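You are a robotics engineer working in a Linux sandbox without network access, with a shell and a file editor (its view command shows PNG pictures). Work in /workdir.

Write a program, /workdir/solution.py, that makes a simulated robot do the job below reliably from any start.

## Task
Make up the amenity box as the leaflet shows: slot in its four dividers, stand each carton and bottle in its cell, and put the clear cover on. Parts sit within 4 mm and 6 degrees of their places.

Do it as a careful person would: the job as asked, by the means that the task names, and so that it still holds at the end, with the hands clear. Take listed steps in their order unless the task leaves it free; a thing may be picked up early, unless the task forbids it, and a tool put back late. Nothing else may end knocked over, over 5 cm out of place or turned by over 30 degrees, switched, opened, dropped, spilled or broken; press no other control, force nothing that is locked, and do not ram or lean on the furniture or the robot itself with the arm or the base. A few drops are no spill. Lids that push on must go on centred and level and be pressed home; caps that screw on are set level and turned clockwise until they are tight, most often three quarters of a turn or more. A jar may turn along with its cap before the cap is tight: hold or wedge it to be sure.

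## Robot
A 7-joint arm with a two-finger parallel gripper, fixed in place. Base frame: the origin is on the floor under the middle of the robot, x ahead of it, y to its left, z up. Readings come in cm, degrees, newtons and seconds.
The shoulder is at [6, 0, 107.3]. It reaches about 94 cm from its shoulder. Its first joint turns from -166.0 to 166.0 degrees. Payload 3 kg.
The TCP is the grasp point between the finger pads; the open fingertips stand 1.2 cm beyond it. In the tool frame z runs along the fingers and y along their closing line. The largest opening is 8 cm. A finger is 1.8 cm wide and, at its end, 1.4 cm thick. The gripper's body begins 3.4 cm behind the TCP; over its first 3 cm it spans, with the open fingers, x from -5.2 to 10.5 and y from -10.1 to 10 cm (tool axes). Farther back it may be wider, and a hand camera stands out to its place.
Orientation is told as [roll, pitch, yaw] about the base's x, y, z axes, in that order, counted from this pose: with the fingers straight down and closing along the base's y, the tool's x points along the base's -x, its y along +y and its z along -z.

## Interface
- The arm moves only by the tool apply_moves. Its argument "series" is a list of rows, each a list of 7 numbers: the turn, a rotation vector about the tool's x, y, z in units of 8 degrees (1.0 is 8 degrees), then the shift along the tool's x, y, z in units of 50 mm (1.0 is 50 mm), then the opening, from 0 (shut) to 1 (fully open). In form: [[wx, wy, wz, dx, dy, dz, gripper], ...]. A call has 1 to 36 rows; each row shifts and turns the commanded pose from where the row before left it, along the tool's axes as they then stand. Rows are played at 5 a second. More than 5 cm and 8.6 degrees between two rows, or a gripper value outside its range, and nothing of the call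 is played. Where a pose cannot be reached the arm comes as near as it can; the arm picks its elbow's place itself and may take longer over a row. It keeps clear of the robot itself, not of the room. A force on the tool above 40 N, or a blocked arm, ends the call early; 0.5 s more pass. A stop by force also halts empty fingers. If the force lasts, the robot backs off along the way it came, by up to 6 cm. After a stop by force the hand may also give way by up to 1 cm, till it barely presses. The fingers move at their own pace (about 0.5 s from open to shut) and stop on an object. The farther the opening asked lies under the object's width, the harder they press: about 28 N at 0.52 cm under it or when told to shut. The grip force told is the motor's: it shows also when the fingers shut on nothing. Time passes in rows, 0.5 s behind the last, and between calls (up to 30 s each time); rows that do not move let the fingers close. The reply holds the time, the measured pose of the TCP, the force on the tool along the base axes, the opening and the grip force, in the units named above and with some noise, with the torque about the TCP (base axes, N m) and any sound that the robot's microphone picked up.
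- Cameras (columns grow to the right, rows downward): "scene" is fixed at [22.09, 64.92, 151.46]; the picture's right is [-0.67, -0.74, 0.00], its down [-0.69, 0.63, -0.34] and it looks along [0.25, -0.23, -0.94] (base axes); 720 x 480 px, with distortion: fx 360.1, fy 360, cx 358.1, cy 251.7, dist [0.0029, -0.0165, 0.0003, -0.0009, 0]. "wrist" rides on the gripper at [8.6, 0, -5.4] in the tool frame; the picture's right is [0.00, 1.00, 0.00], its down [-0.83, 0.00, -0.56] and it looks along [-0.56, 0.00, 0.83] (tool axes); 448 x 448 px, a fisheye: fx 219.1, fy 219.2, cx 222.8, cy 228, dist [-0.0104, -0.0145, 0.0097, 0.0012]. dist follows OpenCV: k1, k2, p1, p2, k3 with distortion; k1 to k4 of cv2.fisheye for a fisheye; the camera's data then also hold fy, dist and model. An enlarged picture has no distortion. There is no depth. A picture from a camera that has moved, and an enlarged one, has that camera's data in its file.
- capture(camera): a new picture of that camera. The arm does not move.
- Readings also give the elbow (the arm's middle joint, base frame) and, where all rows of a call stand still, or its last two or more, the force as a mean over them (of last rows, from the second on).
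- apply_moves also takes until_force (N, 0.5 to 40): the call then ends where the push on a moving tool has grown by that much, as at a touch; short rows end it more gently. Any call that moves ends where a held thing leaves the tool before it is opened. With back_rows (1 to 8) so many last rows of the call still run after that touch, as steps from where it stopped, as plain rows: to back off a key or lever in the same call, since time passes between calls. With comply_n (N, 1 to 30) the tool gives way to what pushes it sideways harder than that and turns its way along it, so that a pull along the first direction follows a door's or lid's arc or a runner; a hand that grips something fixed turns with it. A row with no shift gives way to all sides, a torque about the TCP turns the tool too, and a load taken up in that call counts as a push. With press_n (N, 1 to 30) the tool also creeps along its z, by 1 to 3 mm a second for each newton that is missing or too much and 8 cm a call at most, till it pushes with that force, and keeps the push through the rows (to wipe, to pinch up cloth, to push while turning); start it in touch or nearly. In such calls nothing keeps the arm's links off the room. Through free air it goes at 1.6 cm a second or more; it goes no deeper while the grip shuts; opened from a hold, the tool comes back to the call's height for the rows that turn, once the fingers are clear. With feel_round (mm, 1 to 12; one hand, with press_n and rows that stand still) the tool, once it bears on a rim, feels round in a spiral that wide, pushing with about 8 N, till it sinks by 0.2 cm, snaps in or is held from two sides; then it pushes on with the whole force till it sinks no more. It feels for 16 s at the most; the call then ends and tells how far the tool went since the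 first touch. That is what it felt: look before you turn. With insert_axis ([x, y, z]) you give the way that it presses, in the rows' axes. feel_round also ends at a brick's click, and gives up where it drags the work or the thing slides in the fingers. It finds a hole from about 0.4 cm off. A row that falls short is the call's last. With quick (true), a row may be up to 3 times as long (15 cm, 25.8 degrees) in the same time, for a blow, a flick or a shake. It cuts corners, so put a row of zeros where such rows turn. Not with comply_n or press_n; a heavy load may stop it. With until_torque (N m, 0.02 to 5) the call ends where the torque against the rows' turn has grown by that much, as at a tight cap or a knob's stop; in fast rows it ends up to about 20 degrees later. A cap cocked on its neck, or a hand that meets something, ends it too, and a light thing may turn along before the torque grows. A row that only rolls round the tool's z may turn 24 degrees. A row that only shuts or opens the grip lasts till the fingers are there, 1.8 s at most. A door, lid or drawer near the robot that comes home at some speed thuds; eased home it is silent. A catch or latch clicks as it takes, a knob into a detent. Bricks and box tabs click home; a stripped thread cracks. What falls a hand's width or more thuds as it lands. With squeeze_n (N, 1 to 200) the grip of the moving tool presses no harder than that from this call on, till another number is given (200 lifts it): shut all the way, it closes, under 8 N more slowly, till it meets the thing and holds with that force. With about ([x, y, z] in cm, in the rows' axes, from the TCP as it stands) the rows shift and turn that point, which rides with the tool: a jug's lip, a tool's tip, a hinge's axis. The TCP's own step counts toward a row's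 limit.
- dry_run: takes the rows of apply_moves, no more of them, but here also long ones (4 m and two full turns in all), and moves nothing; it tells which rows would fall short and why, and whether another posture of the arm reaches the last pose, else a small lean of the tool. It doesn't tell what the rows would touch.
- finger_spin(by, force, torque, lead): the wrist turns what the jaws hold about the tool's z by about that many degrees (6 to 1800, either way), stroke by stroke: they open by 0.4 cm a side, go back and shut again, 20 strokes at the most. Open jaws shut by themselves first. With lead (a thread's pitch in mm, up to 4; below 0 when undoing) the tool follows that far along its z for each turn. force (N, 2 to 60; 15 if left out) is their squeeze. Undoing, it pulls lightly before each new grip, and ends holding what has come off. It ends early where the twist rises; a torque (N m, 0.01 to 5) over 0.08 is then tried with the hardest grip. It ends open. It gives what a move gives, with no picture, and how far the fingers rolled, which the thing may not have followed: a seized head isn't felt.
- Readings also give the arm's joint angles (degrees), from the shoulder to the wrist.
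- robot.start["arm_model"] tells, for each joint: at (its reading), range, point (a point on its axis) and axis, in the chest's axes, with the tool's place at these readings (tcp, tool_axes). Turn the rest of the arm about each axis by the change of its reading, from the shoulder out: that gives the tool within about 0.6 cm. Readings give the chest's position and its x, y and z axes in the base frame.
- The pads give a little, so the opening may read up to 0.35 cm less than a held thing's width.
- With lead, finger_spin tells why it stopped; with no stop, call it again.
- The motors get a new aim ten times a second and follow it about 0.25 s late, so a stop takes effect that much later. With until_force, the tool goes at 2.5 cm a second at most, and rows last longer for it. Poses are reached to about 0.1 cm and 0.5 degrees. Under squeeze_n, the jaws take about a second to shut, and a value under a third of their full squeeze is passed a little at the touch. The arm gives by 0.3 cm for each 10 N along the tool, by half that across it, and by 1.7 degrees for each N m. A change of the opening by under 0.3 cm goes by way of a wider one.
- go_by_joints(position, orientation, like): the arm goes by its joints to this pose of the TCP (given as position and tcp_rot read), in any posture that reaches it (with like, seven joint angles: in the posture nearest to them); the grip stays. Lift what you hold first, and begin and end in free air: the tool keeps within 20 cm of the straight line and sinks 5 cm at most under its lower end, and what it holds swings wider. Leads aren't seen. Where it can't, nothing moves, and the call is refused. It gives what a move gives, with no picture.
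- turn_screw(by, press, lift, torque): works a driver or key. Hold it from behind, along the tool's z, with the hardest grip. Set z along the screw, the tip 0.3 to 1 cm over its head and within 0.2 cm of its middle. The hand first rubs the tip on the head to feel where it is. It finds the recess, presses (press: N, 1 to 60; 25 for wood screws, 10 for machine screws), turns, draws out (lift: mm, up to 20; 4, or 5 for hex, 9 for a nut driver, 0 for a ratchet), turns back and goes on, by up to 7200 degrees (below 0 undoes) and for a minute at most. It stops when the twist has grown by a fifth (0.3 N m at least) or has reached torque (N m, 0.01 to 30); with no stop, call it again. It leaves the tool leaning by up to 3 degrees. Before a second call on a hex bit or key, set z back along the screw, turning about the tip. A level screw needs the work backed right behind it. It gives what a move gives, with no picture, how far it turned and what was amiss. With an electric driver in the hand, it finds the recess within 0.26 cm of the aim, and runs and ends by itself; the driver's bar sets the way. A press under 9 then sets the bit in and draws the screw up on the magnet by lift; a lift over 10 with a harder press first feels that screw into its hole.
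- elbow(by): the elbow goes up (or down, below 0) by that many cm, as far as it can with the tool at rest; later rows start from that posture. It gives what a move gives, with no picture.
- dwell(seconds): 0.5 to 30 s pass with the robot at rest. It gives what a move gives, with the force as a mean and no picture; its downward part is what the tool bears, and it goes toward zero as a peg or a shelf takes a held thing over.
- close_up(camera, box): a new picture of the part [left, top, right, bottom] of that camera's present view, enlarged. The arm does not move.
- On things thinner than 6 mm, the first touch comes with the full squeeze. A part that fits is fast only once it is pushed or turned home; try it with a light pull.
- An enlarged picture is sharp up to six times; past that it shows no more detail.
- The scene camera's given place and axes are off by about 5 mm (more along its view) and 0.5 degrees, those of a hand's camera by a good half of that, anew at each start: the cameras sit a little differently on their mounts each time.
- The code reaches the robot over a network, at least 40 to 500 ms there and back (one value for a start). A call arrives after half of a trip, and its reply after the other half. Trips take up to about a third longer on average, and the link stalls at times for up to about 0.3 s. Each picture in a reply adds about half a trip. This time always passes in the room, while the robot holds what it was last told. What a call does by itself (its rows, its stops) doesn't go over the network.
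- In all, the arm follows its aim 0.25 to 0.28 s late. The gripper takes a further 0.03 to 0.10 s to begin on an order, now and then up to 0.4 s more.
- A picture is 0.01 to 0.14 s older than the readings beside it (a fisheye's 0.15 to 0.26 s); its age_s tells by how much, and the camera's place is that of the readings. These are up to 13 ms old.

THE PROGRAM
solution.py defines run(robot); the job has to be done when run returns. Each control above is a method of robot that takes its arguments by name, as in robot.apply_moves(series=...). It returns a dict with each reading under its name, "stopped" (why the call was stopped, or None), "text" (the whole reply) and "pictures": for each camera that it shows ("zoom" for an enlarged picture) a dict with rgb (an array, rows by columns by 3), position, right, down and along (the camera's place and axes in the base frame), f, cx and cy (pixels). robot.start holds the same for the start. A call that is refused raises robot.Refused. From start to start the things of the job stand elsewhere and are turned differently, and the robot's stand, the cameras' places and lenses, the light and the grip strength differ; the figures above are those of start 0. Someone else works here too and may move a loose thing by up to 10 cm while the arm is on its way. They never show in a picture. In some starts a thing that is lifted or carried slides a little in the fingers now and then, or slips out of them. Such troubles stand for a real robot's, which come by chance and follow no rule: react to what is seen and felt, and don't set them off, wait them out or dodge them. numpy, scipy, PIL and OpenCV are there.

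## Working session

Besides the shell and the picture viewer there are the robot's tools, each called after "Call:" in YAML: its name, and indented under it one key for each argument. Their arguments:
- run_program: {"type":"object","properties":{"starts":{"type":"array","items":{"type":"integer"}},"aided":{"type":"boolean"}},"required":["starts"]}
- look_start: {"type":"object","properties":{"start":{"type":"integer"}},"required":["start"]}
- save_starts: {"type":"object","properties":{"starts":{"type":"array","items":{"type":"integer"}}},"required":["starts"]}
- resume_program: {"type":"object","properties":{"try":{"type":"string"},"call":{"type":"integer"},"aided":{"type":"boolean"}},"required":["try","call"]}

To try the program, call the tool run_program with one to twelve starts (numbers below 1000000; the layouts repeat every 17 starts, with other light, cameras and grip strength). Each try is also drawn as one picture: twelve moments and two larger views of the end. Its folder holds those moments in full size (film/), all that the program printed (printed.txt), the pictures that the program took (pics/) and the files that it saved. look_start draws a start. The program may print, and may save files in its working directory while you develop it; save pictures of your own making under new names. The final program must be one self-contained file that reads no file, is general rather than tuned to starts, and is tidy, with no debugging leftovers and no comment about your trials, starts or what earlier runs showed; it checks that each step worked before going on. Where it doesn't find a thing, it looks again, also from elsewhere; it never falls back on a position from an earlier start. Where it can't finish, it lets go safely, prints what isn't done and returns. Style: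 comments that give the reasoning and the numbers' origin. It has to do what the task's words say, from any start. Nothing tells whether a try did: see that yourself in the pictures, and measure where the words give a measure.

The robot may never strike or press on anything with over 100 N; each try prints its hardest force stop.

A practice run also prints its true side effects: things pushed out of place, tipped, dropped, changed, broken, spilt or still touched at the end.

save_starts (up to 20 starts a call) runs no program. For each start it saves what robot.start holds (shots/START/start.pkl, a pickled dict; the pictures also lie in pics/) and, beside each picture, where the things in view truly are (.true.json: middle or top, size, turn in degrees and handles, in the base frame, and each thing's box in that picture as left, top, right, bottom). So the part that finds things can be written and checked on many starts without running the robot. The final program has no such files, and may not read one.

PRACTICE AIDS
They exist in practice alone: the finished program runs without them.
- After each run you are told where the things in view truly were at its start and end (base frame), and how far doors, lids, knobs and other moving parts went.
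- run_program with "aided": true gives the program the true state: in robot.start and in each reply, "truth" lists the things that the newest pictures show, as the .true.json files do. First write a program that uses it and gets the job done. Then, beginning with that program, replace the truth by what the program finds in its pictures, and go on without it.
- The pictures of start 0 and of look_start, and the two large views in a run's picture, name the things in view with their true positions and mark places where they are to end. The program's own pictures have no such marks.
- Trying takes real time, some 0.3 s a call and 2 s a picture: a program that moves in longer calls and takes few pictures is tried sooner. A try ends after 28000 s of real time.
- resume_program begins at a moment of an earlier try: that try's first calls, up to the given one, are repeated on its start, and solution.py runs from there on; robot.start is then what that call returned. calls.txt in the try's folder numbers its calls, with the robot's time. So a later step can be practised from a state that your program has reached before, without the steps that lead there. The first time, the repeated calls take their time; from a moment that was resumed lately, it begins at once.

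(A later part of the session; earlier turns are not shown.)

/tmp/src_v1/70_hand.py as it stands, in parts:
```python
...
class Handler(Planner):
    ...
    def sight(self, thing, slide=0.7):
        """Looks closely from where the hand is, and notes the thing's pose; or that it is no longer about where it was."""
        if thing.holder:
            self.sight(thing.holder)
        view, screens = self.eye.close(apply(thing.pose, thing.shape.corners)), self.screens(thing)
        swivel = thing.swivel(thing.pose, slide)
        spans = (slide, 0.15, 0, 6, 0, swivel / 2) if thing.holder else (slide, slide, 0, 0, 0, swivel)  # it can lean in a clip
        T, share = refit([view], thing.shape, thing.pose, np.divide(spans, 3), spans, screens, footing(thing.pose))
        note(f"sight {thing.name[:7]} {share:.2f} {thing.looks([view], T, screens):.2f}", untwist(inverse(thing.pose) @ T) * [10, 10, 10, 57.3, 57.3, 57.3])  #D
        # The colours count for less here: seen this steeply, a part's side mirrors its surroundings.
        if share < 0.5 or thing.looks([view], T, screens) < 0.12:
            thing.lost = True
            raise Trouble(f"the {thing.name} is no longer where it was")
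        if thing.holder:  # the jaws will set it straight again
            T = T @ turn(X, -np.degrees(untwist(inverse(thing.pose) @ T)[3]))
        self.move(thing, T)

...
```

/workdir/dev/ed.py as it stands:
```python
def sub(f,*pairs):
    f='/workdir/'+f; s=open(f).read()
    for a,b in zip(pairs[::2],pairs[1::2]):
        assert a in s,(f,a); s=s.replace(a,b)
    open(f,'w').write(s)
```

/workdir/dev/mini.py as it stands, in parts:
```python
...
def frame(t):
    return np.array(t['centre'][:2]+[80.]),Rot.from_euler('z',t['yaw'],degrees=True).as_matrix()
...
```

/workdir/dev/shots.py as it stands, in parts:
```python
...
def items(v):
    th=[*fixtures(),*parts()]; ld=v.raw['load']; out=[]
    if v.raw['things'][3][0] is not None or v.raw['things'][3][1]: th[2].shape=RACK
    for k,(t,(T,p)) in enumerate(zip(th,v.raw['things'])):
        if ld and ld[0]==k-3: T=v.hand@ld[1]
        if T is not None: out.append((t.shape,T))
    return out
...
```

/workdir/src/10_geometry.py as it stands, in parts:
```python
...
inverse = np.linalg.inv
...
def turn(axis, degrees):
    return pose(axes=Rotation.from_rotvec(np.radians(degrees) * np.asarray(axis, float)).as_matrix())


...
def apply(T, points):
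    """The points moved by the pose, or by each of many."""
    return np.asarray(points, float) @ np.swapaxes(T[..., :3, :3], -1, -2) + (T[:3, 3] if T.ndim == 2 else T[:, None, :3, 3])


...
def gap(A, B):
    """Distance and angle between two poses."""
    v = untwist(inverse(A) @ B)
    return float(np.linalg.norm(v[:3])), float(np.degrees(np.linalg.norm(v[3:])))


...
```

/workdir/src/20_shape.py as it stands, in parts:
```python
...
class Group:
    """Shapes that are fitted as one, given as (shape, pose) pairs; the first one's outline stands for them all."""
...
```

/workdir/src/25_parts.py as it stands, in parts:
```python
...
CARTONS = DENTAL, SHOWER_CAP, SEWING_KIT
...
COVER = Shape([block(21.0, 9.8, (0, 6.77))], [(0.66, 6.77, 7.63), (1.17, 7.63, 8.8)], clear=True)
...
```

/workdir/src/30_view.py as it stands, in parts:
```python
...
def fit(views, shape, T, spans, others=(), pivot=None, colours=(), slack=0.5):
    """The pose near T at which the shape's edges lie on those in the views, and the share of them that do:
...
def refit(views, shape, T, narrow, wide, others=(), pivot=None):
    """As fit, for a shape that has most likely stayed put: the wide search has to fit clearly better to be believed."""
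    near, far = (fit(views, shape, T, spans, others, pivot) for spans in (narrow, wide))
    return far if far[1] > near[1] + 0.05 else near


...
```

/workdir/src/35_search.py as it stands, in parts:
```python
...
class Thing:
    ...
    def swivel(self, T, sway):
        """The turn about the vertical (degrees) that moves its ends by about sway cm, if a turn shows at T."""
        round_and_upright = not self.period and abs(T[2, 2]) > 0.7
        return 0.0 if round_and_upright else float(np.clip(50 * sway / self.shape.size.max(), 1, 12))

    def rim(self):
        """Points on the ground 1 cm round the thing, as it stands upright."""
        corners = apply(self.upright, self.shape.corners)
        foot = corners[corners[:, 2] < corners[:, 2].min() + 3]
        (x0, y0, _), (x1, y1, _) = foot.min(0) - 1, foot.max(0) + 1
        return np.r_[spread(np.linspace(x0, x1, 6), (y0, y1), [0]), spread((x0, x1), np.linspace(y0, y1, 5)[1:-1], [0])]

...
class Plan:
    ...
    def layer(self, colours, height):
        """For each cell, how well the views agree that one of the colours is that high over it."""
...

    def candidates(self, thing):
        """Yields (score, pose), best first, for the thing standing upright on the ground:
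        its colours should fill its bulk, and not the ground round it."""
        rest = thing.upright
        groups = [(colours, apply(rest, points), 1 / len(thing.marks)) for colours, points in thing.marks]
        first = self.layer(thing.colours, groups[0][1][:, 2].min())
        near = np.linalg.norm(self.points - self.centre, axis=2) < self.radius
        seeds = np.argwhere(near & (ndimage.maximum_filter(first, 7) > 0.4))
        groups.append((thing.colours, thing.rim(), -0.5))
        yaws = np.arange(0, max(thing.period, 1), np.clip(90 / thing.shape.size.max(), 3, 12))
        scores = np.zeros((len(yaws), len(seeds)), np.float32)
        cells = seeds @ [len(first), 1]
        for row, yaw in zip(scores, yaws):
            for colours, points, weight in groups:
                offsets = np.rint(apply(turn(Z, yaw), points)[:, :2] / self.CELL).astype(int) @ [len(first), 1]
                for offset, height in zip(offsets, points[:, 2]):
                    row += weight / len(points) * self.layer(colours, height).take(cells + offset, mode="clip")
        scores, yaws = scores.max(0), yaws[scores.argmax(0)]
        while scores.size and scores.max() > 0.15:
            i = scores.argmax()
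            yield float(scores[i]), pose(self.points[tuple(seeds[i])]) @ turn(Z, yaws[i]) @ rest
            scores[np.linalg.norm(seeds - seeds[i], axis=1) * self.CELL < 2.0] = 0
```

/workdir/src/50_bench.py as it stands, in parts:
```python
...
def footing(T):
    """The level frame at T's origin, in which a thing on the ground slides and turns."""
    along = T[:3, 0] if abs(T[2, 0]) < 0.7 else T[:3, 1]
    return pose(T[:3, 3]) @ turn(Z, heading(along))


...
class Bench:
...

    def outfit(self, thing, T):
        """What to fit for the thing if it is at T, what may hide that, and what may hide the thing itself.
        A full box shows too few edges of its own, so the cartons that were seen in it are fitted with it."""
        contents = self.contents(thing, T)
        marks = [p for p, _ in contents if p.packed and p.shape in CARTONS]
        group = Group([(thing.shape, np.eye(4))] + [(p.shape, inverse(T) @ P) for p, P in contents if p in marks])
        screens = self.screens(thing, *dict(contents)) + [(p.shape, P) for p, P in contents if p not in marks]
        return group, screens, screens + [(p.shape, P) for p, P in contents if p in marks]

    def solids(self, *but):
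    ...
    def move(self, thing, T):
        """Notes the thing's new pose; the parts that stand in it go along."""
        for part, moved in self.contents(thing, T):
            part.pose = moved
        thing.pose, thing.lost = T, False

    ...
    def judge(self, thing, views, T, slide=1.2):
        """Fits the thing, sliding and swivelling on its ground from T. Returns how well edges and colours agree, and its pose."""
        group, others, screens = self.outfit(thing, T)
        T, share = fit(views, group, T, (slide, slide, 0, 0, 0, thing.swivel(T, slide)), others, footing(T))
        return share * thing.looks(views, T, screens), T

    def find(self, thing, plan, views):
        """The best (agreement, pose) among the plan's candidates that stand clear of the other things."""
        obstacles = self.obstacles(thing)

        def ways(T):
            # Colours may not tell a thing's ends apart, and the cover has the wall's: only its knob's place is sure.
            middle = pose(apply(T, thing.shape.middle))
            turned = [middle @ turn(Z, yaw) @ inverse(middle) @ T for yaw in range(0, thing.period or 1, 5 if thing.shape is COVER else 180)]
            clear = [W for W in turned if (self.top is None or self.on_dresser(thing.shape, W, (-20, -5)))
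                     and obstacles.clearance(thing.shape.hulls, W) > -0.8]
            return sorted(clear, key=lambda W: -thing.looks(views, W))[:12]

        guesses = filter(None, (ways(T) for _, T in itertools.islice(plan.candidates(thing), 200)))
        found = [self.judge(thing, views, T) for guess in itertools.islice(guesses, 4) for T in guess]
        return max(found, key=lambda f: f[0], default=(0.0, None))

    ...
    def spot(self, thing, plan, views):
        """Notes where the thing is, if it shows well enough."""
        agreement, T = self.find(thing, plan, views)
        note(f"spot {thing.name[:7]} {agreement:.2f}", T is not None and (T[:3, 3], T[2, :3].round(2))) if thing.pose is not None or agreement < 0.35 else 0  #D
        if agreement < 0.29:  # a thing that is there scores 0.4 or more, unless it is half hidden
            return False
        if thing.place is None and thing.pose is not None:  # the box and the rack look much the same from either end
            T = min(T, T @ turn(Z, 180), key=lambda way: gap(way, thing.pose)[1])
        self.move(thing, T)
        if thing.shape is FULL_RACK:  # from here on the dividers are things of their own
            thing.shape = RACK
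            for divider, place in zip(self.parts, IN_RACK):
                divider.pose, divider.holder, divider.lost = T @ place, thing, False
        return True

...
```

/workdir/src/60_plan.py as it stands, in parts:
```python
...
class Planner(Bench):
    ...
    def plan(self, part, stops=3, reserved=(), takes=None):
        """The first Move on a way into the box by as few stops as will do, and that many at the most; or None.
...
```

```bash
cd /workdir; cat src/70_hand.py src/80_main.py
```

```text
# ----------------------------------------------------------------------------------------------
# Handling one part: taking it, carrying it, lowering it into its place.
# ----------------------------------------------------------------------------------------------

# Cartons keep their shape up to 18 N and stay dented after 30; the bottles get the same care.
SOFT, SOFT_GRIP, FIRM_GRIP = (*CARTONS, BOTTLE), 12, 28
TOUCH = 4  # N: just over the noise of the force reading, and enough for a slot's lead-in to steer a part
PRESS_HOME = 12  # N


def faces_held(shape, held, opening):
    """The axis of a block that lies along the jaws' closing line, as far as their opening tells; None if it is askew."""
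    sizes = np.ptp(shape.blocks[0], axis=0)
    along = np.abs(held[1, :3]) * (sizes - 0.35 < opening) * (opening < sizes + 0.05)
    return int(along.argmax()) if along.max() > 0.3 else None


class Handler(Planner):
    grasp = None  # the last one taken
    jammed = False  # the load would not go in, so it may not sit in the hand as it seems to

    def sight(self, thing, slide=0.7):
        """Looks closely from where the hand is, and notes the thing's pose; or that it is no longer about where it was."""
        if thing.holder:
            self.sight(thing.holder)
        view, swivel = self.eye.close(apply(thing.pose, thing.shape.corners)), thing.swivel(thing.pose, slide)
        group, others, screens = self.outfit(thing, thing.pose)
        spans = (slide, 0.15, 0, 6, 0, swivel / 2) if thing.holder else (slide, slide, 0, 0, 0, swivel)  # it can lean in a clip
        T, share = refit([view], group, thing.pose, np.divide(spans, 3), spans, others, footing(thing.pose))
        note(f"sight {thing.name[:7]} {share:.2f} {thing.looks([view], T, screens):.2f}", untwist(inverse(thing.pose) @ T) * [10, 10, 10, 57.3, 57.3, 57.3])  #D
        if not share:  # hidden from here, so the jaws will have to tell
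            return
        # Colours count for little here, as a side seen this steeply mirrors its surroundings; but the cover's edges are faint.
        looks = thing.looks([view], T, screens)
        if share * looks < 0.22 if thing.shape is COVER else share * min(1, 0.7 + looks) < 0.5:
            thing.lost = True
            raise Trouble(f"the {thing.name} is no longer where it was")
        if thing.holder:  # the jaws will set it straight again
            T = T @ turn(X, -np.degrees(untwist(inverse(thing.pose) @ T)[3]))
        self.move(thing, T)

    def mishap(self, thing, hand, what):
        """Notes that the hand's pose did not work out, and that the thing needs a new look."""
        self.spoilt, thing.lost = (*self.spoilt, hand), True
        return Trouble(what)

    def take_hold(self, thing, grasp, opening):
        """Brings the open jaws round the thing, after a last look from 4 cm over it, and shuts them."""
        arm, goal = self.arm, thing.pose @ grasp.tool
        over = max(0.3, apply(thing.pose, thing.shape.corners)[:, 2].max() - goal[2, 3])
        arm.grip = opening / FULL_OPENING
        self.go(withdrawn(goal, over + 4.2))
        self.sight(thing)
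        goal = thing.pose @ grasp.tool
        arm.follow([withdrawn(goal, over + 2.2)] * 2)
        if arm.follow([withdrawn(goal, 0.4 * grasp.thin)], step=0.4, rest=1, until_force=6) and grasp.thin:
            arm.follow([withdrawn(goal, -0.25)], step=0.08, until_force=TOUCH - 1)
        note("reach", untwist(inverse(goal) @ arm.at)[:3] * 10, arm.force) if grasp.thin or gap(arm.at, goal)[0] > 0.2 else 0  #D
        if gap(arm.at, goal)[0] > 0.4:
            arm.follow([withdrawn(goal, over + 2.2)], 0.8)
            raise self.mishap(thing, goal, f"the hand touched something on its way to the {thing.name}")
        arm.set_opening(0, squeeze_n=SOFT_GRIP if thing.shape in SOFT else FIRM_GRIP)
        arm.play(arm.still(2))
        note(f"closed {arm.opening} of {grasp.span:.2f}")  #D
        squared = grasp.span > grasp.width and faces_held(thing.shape, inverse(grasp.tool), arm.opening) is not None
        if not (squared or max(0.15, grasp.span - 0.6) < arm.opening < grasp.span + 0.25):  # the pads give by up to 0.35
            arm.set_opening(opening)
            arm.follow([withdrawn(goal, over + 2.2)], 0.8)
            raise self.mishap(thing, goal, f"the jaws did not shut on the {thing.name}")
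        self.grasp, self.jammed = grasp, False

    def pick(self, part, grasp, opening):
        arm = self.arm
        self.take_hold(part, grasp, opening)
        # The pads centre the part between them and square it up; the rest of the landing's error stays.
        held = twist(untwist(inverse(arm.at) @ part.pose @ grasp.tool) * [1, 0, 1, 0, 1, 0]) @ inverse(grasp.tool)
        self.load, part.holder, part.packed = (part, held), None, False
        arm.follow([withdrawn(arm.at, 1.2)], 0.4, exact=False)  # slowly out of a clip or slot, which may pull it aside
        self.check_load()
        arm.follow([raised(arm.at, max(0, self.travel_height(arm.at) - arm.at[2, 3]))], 3.0)
        self.check_load()

    def check_load(self):
        """Makes sure that the part is still held. True if it has just turned square between the pads."""
        arm, (part, held), grasp = self.arm, self.load, self.grasp
        if arm.opening < max(0.15, grasp.width - 0.5) or "left the tool" in (arm.reply["stopped"] or ""):
            part.pose, part.lost, self.load = arm.at @ held, True, None
            note("SLIP", part.name, part.pose[:3, 3] - self.ground * Z, arm.reply["clock"])  #D
            arm.set_opening(grasp.span + LET_GO)
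            raise Trouble(f"the {part.name} slipped out of the fingers")
        if grasp.span == grasp.width or (axis := faces_held(part.shape, held, arm.opening)) is None:
            return False
        normal = held[:3, axis] * np.sign(held[1, axis])
        held = turn(unit(np.cross(normal, Y)), angle(normal, Y)) @ held
        self.load = part, shift(y=-apply(held, part.shape.core)[1]) @ held
        self.grasp = grasp._replace(span=arm.opening, width=arm.opening)
        note("squared", axis, arm.opening)  #D
        return True

    def carry(self, path, step=3.0, **options):
        """As Arm.follow, and makes sure that the part is still held as it was."""
        arrived = self.arm.follow(path, step, **options)
        if self.check_load():
            raise Trouble(f"the {self.load[0].name} turned in the jaws")
        return arrived

    def go(self, goal):
        if not self.load:
            super().go(goal)
        elif not self.carry(self.route(goal), rest=2):
            raise Trouble(f"the move was stopped: {self.arm.reply['stopped']}")

    def measure_load(self):
        """Finds how the part sits in the hand now, since it may slide and pivot between the pads. Returns the pictures."""
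        part, held = self.load
        corners = apply(held, part.shape.corners)
        crops = [corners]
        if part.shape.size[0] > 12 > 3 * np.ptp(corners[:, 1]):  # seen edge on, its ends need enlarging one by one
            crops = [np.r_[end, end + 3 * side * held[:3, 0] + 1.5 * Y, end - 1.5 * Y] for end, side in ((corners[:4], 1), (corners[4:], -1))]
        views = [self.eye.close(apply(self.arm.at, np.r_[crop, crop + 0.8 * Z])) for crop in crops]
        hand, screens = views[0].hand, self.screens(part)
        down = unit(hand[:3, 1] * hand[2, 1] - Z)  # in the plane of the pads
        pivot = pose(hand[:3, 3], np.c_[np.cross(hand[:3, 1], down), hand[:3, 1], down])
        # The pads fix a flat part's heading. The cover's could change, but it showed better on the dresser than it does here.
        swivel, most = (0, 6) if part.shape is COVER else [0.7 * bool(part.period)] * 2
        colours = part.colours if len(crops) > 1 else ()  # or an edge behind it may pass for its narrow end

        def trial(move, spans, slack):
            T, share = fit(views, part.shape, pivot @ move @ inverse(pivot) @ hand @ held, spans, screens, pivot, colours, slack)
            moved = np.linalg.norm(apply(T, part.shape.middle) - apply(hand @ held, part.shape.middle))
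            return share and share + 0.1 * part.looks(views, T, screens) - 0.12 * moved, T

        score, T = trial(np.eye(4), (0.15, 0.1, 0.1, 0.7, 1.5, swivel), 0.5)
        # Its parallel edges give many near fits, so a slide is searched piecemeal. It has to fit clearly better,
        # and the more so the longer it is: false fits 1 cm along the line of sight gain up to 0.12.
        slid = max((trial(shift(z=z) @ turn(Y, pitch), (0.5, 0.05, 0.3, 0.5, 3, most), 3 if colours else 0.5)
                    for z in (-0.3, 0.15, 0.6, 1.05) for pitch in (-9, -4.5, 0, 4.5, 9)), key=lambda t: t[0])
        note(f"load {score:.2f} {slid[0]:.2f}", *[untwist(inverse(hand) @ P @ inverse(held)) * [10, 10, 10, 57.3, 57.3, 57.3] for P in (T, slid[1])[:1 + (slid[0] > score + 0.03)]])  #D
        if score and slid[0] > np.clip(0.68, score + 0.03, score + 0.15):
            score, T = slid
        if score > 0.4:
            self.load = part, inverse(hand) @ T
        return views

    def measure(self, holder, views=()):
        """Measures where the box or the rack stands, in the views and a new one. Returns them all."""
        views = [*views, self.eye.close(apply(holder.pose, holder.shape.corners))]
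        group, others, _ = self.outfit(holder, holder.pose)
        T, share = refit(views, group, holder.pose, (0.12, 0.12, 0, 0, 0, 0.6), (0.8, 0.8, 0, 0, 0, 3), others)
        note(f"{holder.name} {share:.2f}", untwist(inverse(holder.pose) @ T)[[0, 1, 5]] * [10, 10, 57.3])  #D
        if share < 0.5:
            holder.lost = True
            raise Trouble(f"the {holder.name} is no longer where it was")
        self.move(holder, T)
        return views

    def put_in(self, holder, place):
        """Lowers the held part into a place in the box or the rack, given in that one's frame, and lets go."""
        arm, part = self.arm, self.load[0]

        def hand_at(height, aside=np.eye(4)):
            return raised(holder.pose @ place @ aside, height) @ inverse(self.load[1])

        # Heights over its seat: where the part meets the holder's walls, its tallest content, and anything at all.
        seat = apply(holder.pose @ place, part.shape.corners)[:, 2].min()
        tops = [apply(t.pose, t.shape.corners)[:, 2].max() - seat for t in (holder, *self.parts) if holder in (t, t.holder)]
        walls, over = tops[0], max(tops)
        entry = walls if holder is self.rack or part.shape in (PLAIN, GROOVED) else over if part.shape is COVER else SHEET_HEIGHT
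        self.go(hand_at(over + 2.5))
        self.measure(holder, self.measure_load())
        play = 0.2 if part.shape is COVER else 0.1  # how far off a part may be and still go in
        nudges = [shift(y=play), turn(Z, 5 * play), shift(x=play)]  # the turn moves the ends of a long part as far
        for aside in (np.eye(4), np.eye(4), *[way for nudge in nudges for way in (nudge, inverse(nudge))]):
            self.carry([hand_at(over + 1.0)] * 2)
            self.carry([hand_at(entry + 0.8)], 0.4, rest=1, until_force=TOUCH)
            self.measure(holder, self.measure_load())
            slide = self.slide_for(self.obstacles(), hand_at(0), self.grasp.span, MAX_SLIDE + 0.3 if holder is self.box else 0.5)
            if slide == np.inf:
                break
            self.carry([hand_at(entry + 0.5, aside)], 0.2)
            inside = max(slide, walls - 0.7)
            for _ in range(2):  # the slot's lead-in may push hard enough for one stop
                if self.carry([hand_at(inside, aside)], 0.1, until_force=TOUCH):
                    break
                note("stop", arm.force, arm.reply["torque"])  #D
            self.measure_load()
            miss = apply(arm.at @ self.load[1], part.shape.corners) - apply(raised(holder.pose @ place, inside), part.shape.corners)
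            note(f"slide {slide:.2f} high {miss[:, 2].min():.2f} {miss[:, 2].max():.2f}", arm.force)  #D
            if miss[:, 2].max() > 0.4:
                continue
            if slide < inside:
                self.carry([hand_at(slide or -0.15, aside)], 0.2, until_force=TOUCH)
                note("end", (inverse(holder.pose @ place) @ arm.at @ self.load[1])[:3, 3] * 10, arm.force)  #D
            if part.shape is COVER:
                self.carry([raised(arm.at, -0.6)], 0.1, until_force=PRESS_HOME - TOUCH)
                note("pressed", (inverse(holder.pose @ place) @ arm.at @ self.load[1])[:3, 3] * 10, arm.force)  #D
            part.holder = holder
            return self.let_go(holder.pose @ place)
        self.spoilt, self.jammed = (*self.spoilt, hand_at(0)), True
        raise Trouble(f"the {part.name} does not go into the {holder.name} as it is held")

    def set_down(self, T):
        """Lowers the held part till it touches the dresser at T, and lets go."""
        self.go(raised(T, 2.5) @ inverse(self.load[1]))
        self.measure_load()
        goal = T @ inverse(self.load[1])
        if self.carry([raised(goal, 1.0)], 0.4, rest=1, until_force=TOUCH):
            self.carry([raised(goal, -0.4)], 0.1, until_force=TOUCH)
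        note("set down", (self.arm.at - goal)[:3, 3] * 10, self.arm.force)  #D
        self.let_go(T)

    def let_go(self, T):
        """Opens just enough, and draws the fingers up off the part, which is expected to settle at T."""
        arm, part = self.arm, self.load[0]
        arm.set_opening(max(arm.opening, self.grasp.width) + LET_GO)
        part.pose, self.load = T, None
        arm.follow([withdrawn(arm.at, 2.5 + max(0, apply(T, part.shape.corners)[:, 2].max() - arm.at[2, 3]))], 0.8)

    def look_in(self, part):
        """Looks into the box from two sides, so that heights show, and notes whether the part sits in its place."""
        radius, bearing = self.arm.polar(self.box.pose[:3, 3])
        views, whole = [], []
        for spin in sorted((-50, 50), key=lambda spin: abs(spin - self.arm.spin(self.arm.at))):
            self.go(self.clear_of_things(tool_pose(self.arm.around(radius - 3, bearing, self.ground + 15), bearing + spin)))
            whole = self.measure(self.box, whole)
            views.append(self.eye.close(apply(part.pose, part.shape.corners)))
        screens, pitch, swivel = self.screens(part), np.clip(60 / part.shape.size[0], 3, 6), 2 * bool(part.period)
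        roll = 0 if part.shape in CARTONS else 3  # only its top shows, and its cell keeps it within 5 degrees
        T, share = refit(views, part.shape, part.pose, (0.2, 0.2, 0.05, roll, 0.5, swivel), (0.3, 0.3, 0.7, roll, pitch, swivel), screens)
        miss = np.abs(apply(T, part.shape.corners) - apply(part.pose, part.shape.corners)).max(0)
        note(f"look_in {share:.2f} {part.looks(views, T, screens):.2f}", untwist(inverse(part.pose) @ T) * [10, 10, 10, 57.3, 57.3, 57.3], miss * 10)  #D
        part.packed = share > 0.5 and miss[2] < 0.3
        if not part.packed:
            part.holder, part.lost = None, True
            raise Trouble(f"the {part.name} does not sit in its place")
        if part.shape in CARTONS:
            part.pose = T

    def drag_box(self, goal, tool, opening):
        """Slides the box over the dresser by a wall."""
        arm = self.arm
        self.take_hold(self.box, Grasp(tool, WALL, WALL, False, 0), opening)
        held = inverse(arm.at) @ self.box.pose
        arm.follow([goal @ inverse(held)], step=0.3, rest=1, until_force=12)
        T = arm.at @ held
        self.move(self.box, footing(raised(T, self.ground - T[2, 3])))
        arm.set_opening(WALL + LET_GO)
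        arm.follow([raised(arm.at, 4.5)], 0.8, rest=2)
        self.sight(self.box)
# ----------------------------------------------------------------------------------------------
# The job.
# ----------------------------------------------------------------------------------------------

MAX_STEPS = 30  # for one part: it takes two if all goes well, and up to six more to recover from a fall
MAX_REPEATS = 4  # of the same trouble with one part


class Packer(Handler):
    def advance(self, part):
        """Takes the next step toward having the part in its place, whatever state things are in."""
        doubtful = [t for t in (self.box, part.holder, part) if t and t.lost]
        if self.rack.lost and part in self.parts[:len(IN_RACK)]:
            doubtful = [self.rack]
        if doubtful and not (self.load and self.load[0].shape is COVER):  # it would veil the colours, so it is set down first
            self.search(doubtful[0])
        elif self.load:
            self.unload(part)
        elif part.holder is self.box:
            self.look_in(part)
        elif plan := self.plan_dragging():
            self.drag_box(*plan)
        else:
            self.perform(self.next_move(part))

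    def perform(self, move):
        part, (_, T, holder) = move.part, move.berth
        place = holder and inverse(holder.pose) @ T
        note("MOVE", part.name, move.grasp.tool[:3, 3], f"w{move.grasp.span:.1f}/{move.opening:.1f}", lean_of(part.pose @ move.grasp.tool)[:2], lean_of(T @ move.grasp.tool)[:2], holder and holder.name, T[2, :3].round())  #D
        if not self.load:
            self.pick(part, move.grasp, move.opening)
            if self.grasp is not move.grasp:  # it turned square in the jaws, so the plan no longer holds
                return
        if holder:
            self.put_in(holder, place)
        else:
            self.set_down(T)
        if holder is not self.box and not self.look_for(part, part.pose, 4):
            part.holder, part.lost = None, True
            raise Trouble(f"the {part.name} did not stay where it was set down")

    def unload(self, wanted=None):
        """Plans anew for the part in the hand: on toward the box if it is wanted and the grasp allows, else to any berth."""
        part, held = self.load
        part.pose = self.arm.at @ held
        takes = [(0, self.grasp._replace(tool=inverse(held)), self.arm.opening)]
        move = (part is wanted and not (self.jammed or self.box.lost) and self.plan(part, takes=takes)
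                or self.choose(part, takes, self.berths(part, [*part.rests(), (3, part.grounded(part.pose))])))
        if not move:
            raise Trouble(f"there is nowhere to set the {part.name} down")
        self.perform(move)

    def attempt(self, step, *arguments):
        """Takes the step. Returns what went wrong, if anything did."""
        try:
            step(*arguments)
        except (Trouble, self.robot.Refused) as trouble:
            print(f"Setback: {trouble}")
            return str(trouble)
        return None

    def pack(self, part):
        troubles = collections.Counter()
        for _ in range(MAX_STEPS):
            troubles.update(filter(None, [self.attempt(self.advance, part)]))
            if part.packed or MAX_REPEATS in troubles.values():
                break
        note("==", part.name, part.packed, self.arm.reply["clock"])  #D
        return part.packed

    def prepare(self):
        """Finds every thing, as the hand has to steer clear of them all."""
        if all(self.attempt(self.survey) for _ in range(3)):
            return False
        save(self, "survey")  #D
        for thing in (self.rack, *self.parts[len(IN_RACK):]):
            for _ in range(2):
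                if thing.lost:
                    self.attempt(self.search, thing)
        return True

    def work(self):
        dividers, contents, cover = self.parts[:len(IN_RACK)], self.parts[len(IN_RACK):-1], self.parts[-1]
        if not (self.prepare() and all(map(self.pack, dividers))):
            return
        for part in contents:
            if not self.pack(part):  # the others can still go in, once it is known what is in their way
                if self.load and self.attempt(self.unload):
                    return
                if part.lost:
                    self.attempt(self.search, part)
        if all(part.packed for part in contents):
            self.pack(cover)

    def finish(self):
        """Sets down whatever is still held, and draws the hand back clear of everything."""
        for _ in range(2):
            if self.load:
                self.attempt(self.unload)
        if not self.load:
            self.arm.grip = 1.0
        bearing = self.arm.polar(self.arm.at[:3, 3])[1]
        self.attempt(self.go, tool_pose(self.arm.around(50, bearing, self.ground + 25), bearing))


def run(robot):
    packer = Packer(robot)
    packer.work()
    packer.finish()
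    undone = [part.name for part in packer.parts if not part.packed]
    print(f"Not in place: {', '.join(undone)}." if undone else "The box is made up.")
```

```bash
cd /workdir/dev; cat build.sh h.py e9.py e16.py st.py lib.py lg.sh shots.py ed.py; ls ../runs | tail -20
```

```text
#!/bin/bash
# usage: [FINAL=1] build.sh [extra files appended after the sources]
cd /workdir
python3 - "$@" <<'P'
import sys,glob,os
parts=[open(f).read().strip('\n') for f in sorted(glob.glob('src/*.py'))+sys.argv[1:]]
text='\n\n\n'.join(parts)+'\n'
if os.environ.get('FINAL'): text=''.join(l for l in text.splitlines(True) if not l.rstrip().endswith('#D'))
open('solution.py','w').write(text)
P
python3 -m py_compile solution.py
import pickle, time
np.set_printoptions(precision=1,suppress=True,linewidth=170)
CUR=[]
import builtins
def note(*a):
    with open('log.txt','a') as f: builtins.print('   ',CUR[0].n if CUR else '',*a,file=f)
LAST=['']
def print(*a,**k):
    note('##',*a); s=' '.join(map(str,a))
    if s!=LAST[0]: builtins.print(CUR[0].n if CUR else '',s[:100],flush=True)
    LAST[0]=s
class Counted:
    def __init__(s,robot): s._r=robot; s.n=0; s.start=robot.start; s.Refused=robot.Refused; s.truth=None; CUR[:]=[s]
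    def __getattr__(s,k):
        f=getattr(s._r,k)
        def g(**kw):
            s.n+=1; r=f(**kw)
            if r.get('truth'): s.truth=r['truth']
            if r.get('stopped') and 'as much as was asked' not in r['stopped']: note('STOP',r['stopped'][:200],r['contact_force'],r['torque'],r['gripper_width'])
            if any('reach' in key for key in r): note('SHORT',[(key,r[key]) for key in r if 'reach' in key],np.round(r['joint angles']))
            if r.get('sound') or 'thud' in r.get('text',''): note('SOUND',r.get('sound'))
            return r
        return g
SHOTS=[]
_view=Eye.view
def _v(self,p):
    v=_view(self,p); SHOTS.append(dict(p,rgb=cv2.imencode('.webp',p['rgb'],[cv2.IMWRITE_WEBP_QUALITY,97])[1],tag=str(self.robot.n),hand=v.hand,width=v.opening,fix=self.mount.fix.copy(),wood=self.mount.wood.copy(),truth=self.robot.truth,
        things=[(None if t.lost else t.pose,t.holder and t.holder.name) for t in (BENCH[0].leaflet,BENCH[0].box,BENCH[0].rack,*BENCH[0].parts)],load=BENCH[0].load and (BENCH[0].parts.index(BENCH[0].load[0]),BENCH[0].load[1]))); return v
Eye.view=_v
BENCH=[]
_init=Bench.__init__
def _i(self,robot): _init(self,robot); BENCH[:]=[self]
Bench.__init__=_i
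PLAINS=('ground','top','width')
def save(b,tag):
    st=dict(start={k:v for k,v in b.robot.start.items()},n=b.robot.n,fix=b.eye.mount.fix,wood=b.eye.mount.wood,grip=b.arm.grip,bias=b.arm.bias,**{k:getattr(b,k,None) for k in PLAINS},
        things=[dict(pose=t.pose,holder=t.holder and t.holder.name,lost=t.lost,packed=t.packed) for t in (b.leaflet,b.box,b.rack,*b.parts)],load=b.load and (b.parts.index(b.load[0]),b.load[1]),reply={k:v for k,v in b.arm.reply.items() if k!='pictures'})
    if tag!='survey': st['start']=dict(st['start'],pictures={'wrist':st['start']['pictures']['wrist']})
    pickle.dump(st,open(f'state_{tag}.pkl','wb')); note(f'[state {tag} at call {b.robot.n}]')
def restore(robot,path,cls):
    st=pickle.load(open(path,'rb')); r=Counted(robot); r.start=st['start']; r.n=st['n']; b=cls(r)
    b.eye.mount.fix,b.eye.mount.wood,b.arm.grip,b.arm.bias=[st[k] for k in('fix','wood','grip','bias')]
    for k in PLAINS: setattr(b,k,st.get(k))
    for t,d in zip((b.leaflet,b.box,b.rack,*b.parts),st['things']): vars(t).update(d if isinstance(d,dict) else dict(pose=d[0],holder='rack' if t in b.parts[:4] else None)); t.lost=isinstance(d,dict) and d.get('lost',False); t.holder=t.holder and getattr(b,t.holder)
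    b.rack.shape=RACK; b.load=st['load'] and (b.parts[st['load'][0]],st['load'][1]); b.arm.take(st['reply'])
    return b
def dump(): pickle.dump(SHOTS,open('shots.pkl','wb'))
_run=run
def run(robot):
    try: _run(Counted(robot))
    finally: dump()
_pick=Handler.pick
DONE=set()
def _p(self,part,grasp,opening):
    _pick(self,part,grasp,opening)
    k=self.parts.index(part)
    if k in (7,10) and k not in DONE:
        DONE.add(k); r=np.random.default_rng(int(abs(self.ground*1e4))+k)
        self.move(self.box,self.box.pose@shift(r.choice([-1,1])*r.uniform(2,7),r.uniform(-3,0))@turn(Z,r.uniform(-8,8))); note('INJECTED box move')
Handler.pick=_p
from shots import *
import time
_n=note
exec(open('/workdir/dev/h.py').read().split('def dump')[0].replace("np.set_printoptions","0 and np.set_printoptions"))
class Dummy:
    start=None; Refused=RuntimeError
def bench(run,tag='survey',done=0):
    b=restore(Dummy(),glob.glob(f'/workdir/runs/{run}*/state_{tag}.pkl')[0],Packer)
    for q in b.parts[:done]: q.pose=b.box.pose@q.place; q.holder=b.box; q.packed=True
    return b
_S={}
def at(run,call):
    """the bench as it was believed at the first picture from that call on"""
    S=_S.setdefault(run,None) or _S.__setitem__(run,shots(run)) or _S[run]; b=bench(run); v=S[min(k for k in S if k>=call)]
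    for t,(P,h) in zip((b.leaflet,b.box,b.rack,*b.parts),v.raw['things']):
        t.lost=P is None; t.pose=P if P is not None else t.pose; t.holder=h and getattr(b,h); t.packed=h=='box'
    b.arm.at=v.hand; ld=v.raw['load']; b.load=ld and (b.parts[ld[0]],ld[1])
    return b
import glob,sys,pickle,json
sys.path.insert(0,'/workdir/dev')
for _f in sorted(glob.glob('/workdir/src/*.py')):
    exec(compile(open(_f).read(),_f,'exec'))
from mont import mont
np.set_printoptions(precision=3,suppress=True,linewidth=170)
def bright(rgb):
    im=rgb[:,:,::-1].astype(np.float32)
    return np.clip((im/max(np.percentile(im,99.5),60))**.8*250,0,255).astype(np.uint8).copy()
#!/bin/bash
# lg.sh RUN from to
awk -v a=$2 -v b=$3 '$1>=a && $1<=b' /workdir/runs/*$1/log.txt | sed 's/  */ /g; s/-0\. /0 /g; s/0\. /0 /g' | cut -c1-${4:-170}
from lib import *
from model import draw
U=np.array([10,10,10,57.3,57.3,57.3])
def note(*a): print('   ',*a)
class Lazy(dict):
    def __getitem__(self,k):
        s=dict(dict.__getitem__(self,k))
        if s['rgb'].ndim<3: s['rgb']=cv2.imdecode(s['rgb'],1)
        m=Mount(); m.fix=s['fix']; m.wood=s['wood']; v=View(s,m,s['hand'],s['width']); v.tag=s['tag']; v.raw=s; return v
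def shots(run):
    d=glob.glob(f'/workdir/runs/{run}*')[0]
    return Lazy({int(s['tag']):s for s in pickle.load(open(f'{d}/shots.pkl','rb'))})
def state(run,tag): return pickle.load(open(glob.glob(f'/workdir/runs/{run}*/state_{tag}.pkl')[0],'rb'))
def items(v):
    th=[*fixtures(),*parts()]; ld=v.raw['load']; out=[]
    if v.raw['things'][3][0] is not None or v.raw['things'][3][1]: th[2].shape=RACK
    for k,(t,(T,p)) in enumerate(zip(th,v.raw['things'])):
        if ld and ld[0]==k-3: T=v.hand@ld[1]
        if T is not None: out.append((t.shape,T))
    return out
if __name__=='__main__':
    # shots.py RUN cols scale [-]call...   (negative: no overlay)
    S=shots(sys.argv[1])
    if len(sys.argv)==2: print(list(S)); sys.exit()
    mont([draw(S[abs(int(a))],items(S[int(a)]) if int(a)>0 else [],float(sys.argv[3])) for a in sys.argv[4:] if abs(int(a)) in S],int(sys.argv[2]),'/workdir/dev/a.png')
def sub(f,*pairs):
    f='/workdir/'+f; s=open(f).read()
    for a,b in zip(pairs[::2],pairs[1::2]):
        assert a in s,(f,a); s=s.replace(a,b)
    open(f,'w').write(s)
035_start157
035_start158
035_start159
035_start161
035_start162
035_start165
035_start167
035_start169
041_start202
041_start210
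041_start219
041_start222
041_start231
041_start243
041_start250
041_start284
042_start153
042_start157
042_start158
042_start284
```

```bash
cd /workdir/dev; cp -r ../src /tmp/src_before_boxfix; cat > /tmp/p.py <<'E'
from ed import sub
sub('src/35_search.py',
'''    def candidates(self, thing):
        """Yields (score, pose), best first, for the thing standing upright on the ground:
        its colours should fill its bulk, and not the ground round it."""
        rest = thing.upright
        groups = [(colours, apply(rest, points), 1 / len(thing.marks)) for colours, points in thing.marks]
        first = self.layer(thing.colours, groups[0][1][:, 2].min())
        near = np.linalg.norm(self.points - self.centre, axis=2) < self.radius
        seeds = np.argwhere(near & (ndimage.maximum_filter(first, 7) > 0.4))
        groups.append((thing.colours, thing.rim(), -0.5))
        yaws = np.arange(0, max(thing.period, 1), np.clip(90 / thing.shape.size.max(), 3, 12))
''',
'''    def candidates(self, thing, more=()):
        """Yields (score, pose), best first, for the thing standing upright on the ground: its colours should
        fill its bulk, and not the ground round it. more: the marks of what it holds, in its frame."""
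        rest, marks = thing.upright, [*thing.marks, *more]
        groups = [(colours, apply(rest, points), 1 / len(marks)) for colours, points in marks]
        first = np.max([self.layer(colours, points[:, 2].min()) for colours, points, _ in groups[:1] + groups[len(thing.marks):]], 0)
        near = np.linalg.norm(self.points - self.centre, axis=2) < self.radius
        width = thing.shape.size[1] if thing.place is None else 0  # what a holder holds may hide its middle
        seeds = np.argwhere(near & (ndimage.maximum_filter(first, max(7, int(width / self.CELL))) > 0.4))
        groups.append((thing.colours, thing.rim(), -0.5 / (1 + len(more))))
        yaws = np.arange(0, 360 if more else max(thing.period, 1), np.clip(90 / thing.shape.size.max(), 3, 12))
''')
sub('src/50_bench.py',
'''    def outfit(self, thing, T):
        """What to fit for the thing if it is at T, what may hide that, and what may hide the thing itself.
        A full box shows too few edges of its own, so the cartons that were seen in it are fitted with it."""
        contents = self.contents(thing, T)
        marks = [p for p, _ in contents if p.packed and p.shape in CARTONS]
        group = Group([(thing.shape, np.eye(4))] + [(p.shape, inverse(T) @ P) for p, P in contents if p in marks])
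        screens = self.screens(thing, *dict(contents)) + [(p.shape, P) for p, P in contents if p not in marks]
        return group, screens, screens + [(p.shape, P) for p, P in contents if p in marks]
''',
'''    def members(self, thing):
        """The thing and the cartons that were seen in it, each with its pose in the thing's frame.
        They are looked for as one, since a full box shows too little of its own edges and colour."""
        return [(thing, np.eye(4))] + [(p, P) for p, P in self.contents(thing, np.eye(4)) if p.packed and p.shape in CARTONS]

    def outfit(self, thing, T):
        """What to fit for the thing if it is at T, and what may hide that."""
        members, contents = dict(self.members(thing)), dict(self.contents(thing, T))
        return (Group([(t.shape, P) for t, P in members.items()]),
                self.screens(thing, *contents) + [(p.shape, P) for p, P in contents.items() if p not in members])

    def looks(self, thing, views, T):
        """From 0 to 1, how well the colours of the thing's members show if it is at T."""
        members, screens = self.members(thing), self.outfit(thing, T)[1]
        return np.mean([t.looks(views, T @ P, screens + [(u.shape, T @ Q) for u, Q in members if u is not t]) for t, P in members])
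''',
'''        group, others, screens = self.outfit(thing, T)
        T, share = fit(views, group, T, (slide, slide, 0, 0, 0, thing.swivel(T, slide)), others, footing(T))
        return share * thing.looks(views, T, screens), T
''',
'''        group, screens = self.outfit(thing, T)
        T, share = fit(views, group, T, (slide, slide, 0, 0, 0, thing.swivel(T, slide)), screens, footing(T))
        return share * self.looks(thing, views, T), T
''',
'''            turned = [middle @ turn(Z, yaw) @ inverse(middle) @ T for yaw in range(0, thing.period or 1, 5 if thing.shape is COVER else 180)]
''',
'''            turned = [middle @ turn(Z, yaw) @ inverse(middle) @ T for yaw in range(0, thing.period or 1, 5 if thing.shape is COVER else 180)]
            if thing.place is None and thing.pose is not None:  # the box and the rack look much the same from either end
                turned = [min(T, middle @ turn(Z, 180) @ inverse(middle) @ T, key=lambda W: gap(W, thing.pose)[1])]
''',
'''        guesses = filter(None, (ways(T) for _, T in itertools.islice(plan.candidates(thing), 200)))
''',
'''        tops = [(p.colours, apply(P, p.marks[0][1][1::2])) for p, P in self.members(thing)[1:]]
        guesses = filter(None, (ways(T) for _, T in itertools.islice(plan.candidates(thing, tops), 200)))
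''',
'''        if thing.place is None and thing.pose is not None:  # the box and the rack look much the same from either end
            T = min(T, T @ turn(Z, 180), key=lambda way: gap(way, thing.pose)[1])
        self.move(thing, T)
''','''        self.move(thing, T)
''')
sub('src/70_hand.py',
'''        group, others, screens = self.outfit(thing, thing.pose)
''','''        group, screens = self.outfit(thing, thing.pose)
''',
'''np.divide(spans, 3), spans, others, footing(thing.pose))''','''np.divide(spans, 3), spans, screens, footing(thing.pose))''',
'''{thing.looks([view], T, screens):.2f}", untwist''','''{self.looks(thing, [view], T):.2f}", untwist''',
'''        looks = thing.looks([view], T, screens)
''','''        looks = self.looks(thing, [view], T)
''',
'''        group, others, _ = self.outfit(holder, holder.pose)
        T, share = refit(views, group, holder.pose, (0.12, 0.12, 0, 0, 0, 0.6), (0.8, 0.8, 0, 0, 0, 3), others)
''','''        group, screens = self.outfit(holder, holder.pose)
        T, share = refit(views, group, holder.pose, (0.12, 0.12, 0, 0, 0, 0.6), (0.8, 0.8, 0, 0, 0, 3), screens)
''')
E
python3 /tmp/p.py 2>&1 || PYTHONPATH=. python3 /tmp/p.py; grep -n "outfit" ../src/*; for r in 153 157 158 284; do echo == $r; grep -n -E "INJECTED|spot box|no longer|nowhere" ../runs/042_start$r/log.txt | cut -c1-150; done
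```

```text
Traceback (most recent call last):
  File "/tmp/p.py", line 1, in <module>
    from ed import sub
ModuleNotFoundError: No module named 'ed'
../src/50_bench.py:78:    def outfit(self, thing, T):
../src/50_bench.py:86:        members, screens = self.members(thing), self.outfit(thing, T)[1]
../src/50_bench.py:157:        group, screens = self.outfit(thing, T)
../src/70_hand.py:27:        group, screens = self.outfit(thing, thing.pose)
../src/70_hand.py:148:        group, screens = self.outfit(holder, holder.pose)
== 153
1:    19 spot box 0.50 (array([52.8, 53. , 80. ]), array([0., 0., 1.]))
5:    31 ## Setback: the box is no longer where it was
6:    41 spot box 0.47 (array([54.8, 50.5, 80. ]), array([-0., -0.,  1.]))
116:    265 INJECTED box move
119:    268 ## Setback: the box is no longer where it was
120:    278 spot box 0.20 (array([53.9, 49.6, 80. ]), array([0., 0., 1.]))
121:    297 spot box 0.28 (array([54.2, 49.9, 80. ]), array([0., 0., 1.]))
122:    297 ## Setback: the box is nowhere to be seen
123:    307 spot box 0.20 (array([53.9, 49.6, 80. ]), array([ 0., -0.,  1.]))
128:    335 spot box 0.18 (array([54.7, 50.4, 80. ]), array([ 0., -0.,  1.]))
129:    354 spot box 0.28 (array([54.1, 49.9, 80. ]), array([0., 0., 1.]))
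130:    354 ## Setback: the box is nowhere to be seen
131:    364 spot box 0.18 (array([54.7, 50.4, 80. ]), array([ 0., -0.,  1.]))
132:    383 spot box 0.28 (array([54.1, 49.9, 80. ]), array([0., 0., 1.]))
133:    383 ## Setback: the box is nowhere to be seen
134:    393 spot box 0.19 (array([54.7, 50.4, 80. ]), array([ 0., -0.,  1.]))
135:    412 spot box 0.32 (array([53.9, 49.5, 80. ]), array([0., 0., 1.]))
137:    441 ## Setback: the sewing kit is nowhere to be seen
139:    470 ## Setback: the sewing kit is nowhere to be seen
141:    499 ## Setback: the sewing kit is nowhere to be seen
143:    528 ## Setback: the sewing kit is nowhere to be seen
146:    557 ## Setback: the sewing kit is nowhere to be seen
== 157
1:    19 spot box 0.42 (array([53.1, 56. , 80. ]), array([-0.,  0.,  1.]))
134:    290 INJECTED box move
137:    293 ## Setback: the box is no longer where it was
138:    303 spot box 0.12 (array([48.2, 62.3, 79.9]), array([ 0., -0.,  1.]))
139:    322 spot box 0.33 (array([53. , 56.4, 79.9]), array([-0.,  0.,  1.]))
184:    405 INJECTED box move
187:    408 ## Setback: the box is no longer where it was
194:    432 spot box 0.21 (array([53.7, 57.1, 79.9]), array([-0., -0.,  1.]))
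195:    451 spot box 0.39 (array([52.9, 56.3, 79.9]), array([-0., -0.,  1.]))
== 158
1:    19 spot box 0.33 (array([44.6, 54. , 80. ]), array([0., 0., 1.]))
111:    252 INJECTED box move
114:    255 ## Setback: the box is no longer where it was
115:    265 spot box 0.12 (array([24.7, 63.8, 79.9]), array([ 0., -0.,  1.]))
116:    284 spot box 0.09 (array([25.1, 65. , 79.9]), array([-0.,  0.,  1.]))
117:    284 ## Setback: the box is nowhere to be seen
118:    294 spot box 0.09 (array([24.4, 64.1, 79.9]), array([0., 0., 1.]))
119:    313 spot box 0.08 (array([21.4, 60.5, 79.9]), array([0., 0., 1.]))
120:    313 ## Setback: the box is nowhere to be seen
121:    323 spot box 0.09 (array([24.7, 64.4, 79.9]), array([ 0., -0.,  1.]))
122:    342 spot box 0.09 (array([24.8, 64.6, 79.9]), array([-0.,  0.,  1.]))
123:    342 ## Setback: the box is nowhere to be seen
124:    352 spot box 0.11 (array([24.7, 63.9, 79.9]), array([0., 0., 1.]))
125:    371 spot box 0.08 (array([23.2, 62.6, 79.9]), array([-0.,  0.,  1.]))
126:    371 ## Setback: the box is nowhere to be seen
134:    396 spot box 0.09 (array([24.4, 64.1, 79.9]), array([-0.,  0.,  1.]))
135:    415 spot box 0.08 (array([21.1, 60.1, 79.9]), array([0., 0., 1.]))
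136:    415 ## Setback: the box is nowhere to be seen
137:    425 spot box 0.09 (array([24.6, 64.2, 79.9]), array([-0.,  0.,  1.]))
138:    444 spot box 0.09 (array([24.8, 64.6, 79.9]), array([-0.,  0.,  1.]))
139:    444 ## Setback: the box is nowhere to be seen
140:    454 spot box 0.10 (array([24.5, 64. , 79.9]), array([-0.,  0.,  1.]))
141:    473 spot box 0.08 (array([24.3, 64. , 79.9]), array([-0.,  0.,  1.]))
142:    473 ## Setback: the box is nowhere to be seen
143:    483 spot box 0.09 (array([26.8, 66.8, 79.9]), array([0., 0., 1.]))
144:    502 spot box 0.09 (array([24.8, 64.6, 79.9]), array([-0.,  0.,  1.]))
145:    502 ## Setback: the box is nowhere to be seen
147:    512 spot box 0.09 (array([24.4, 64. , 79.9]), array([-0.,  0.,  1.]))
148:    531 spot box 0.08 (array([21.7, 60.8, 79.9]), array([-0.,  0.,  1.]))
149:    531 ## Setback: the box is nowhere to be seen
150:    541 spot box 0.10 (array([24.5, 64.2, 79.9]), array([-0.,  0.,  1.]))
151:    560 spot box 0.09 (array([24.8, 64.6, 79.9]), array([-0.,  0.,  1.]))
152:    560 ## Setback: the box is nowhere to be seen
153:    570 spot box 0.10 (array([26.9, 66.6, 79.9]), array([ 0., -0.,  1.]))
154:    589 spot box 0.09 (array([24.8, 64.6, 79.9]), array([-0.,  0.,  1.]))
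155:    589 ## Setback: the box is nowhere to be seen
156:    599 spot box 0.10 (array([24.4, 64.1, 79.9]), array([-0.,  0.,  1.]))
157:    618 spot box 0.09 (array([24.7, 64.6, 79.9]), array([0., 0., 1.]))
158:    618 ## Setback: the box is nowhere to be seen
== 284
1:    19 spot box 0.46 (array([ 48.1, -43.3,  80. ]), array([-0., -0.,  1.]))
118:    264 INJECTED box move
121:    267 ## Setback: the box is no longer where it was
122:    277 spot box 0.15 (array([ 50.9, -32.7,  80. ]), array([-0.,  0.,  1.]))
123:    296 spot box 0.15 (array([ 50.7, -33.9,  80. ]), array([-0.,  0.,  1.]))
124:    296 ## Setback: the box is nowhere to be seen
125:    306 spot box 0.38 (array([ 48.2, -43.3,  80. ]), array([0., 0., 1.]))
169:    387 INJECTED box move
172:    390 ## Setback: the box is no longer where it was
179:    414 spot box 0.28 (array([ 48.5, -43.3,  80. ]), array([-0., -0.,  1.]))
180:    432 spot box 0.21 (array([ 48.5, -43.3,  80. ]), array([ 0., -0.,  1.]))
181:    432 ## Setback: the box is nowhere to be seen
182:    442 spot box 0.56 (array([ 48.2, -43.4,  80. ]), array([-0.,  0.,  1.]))
```

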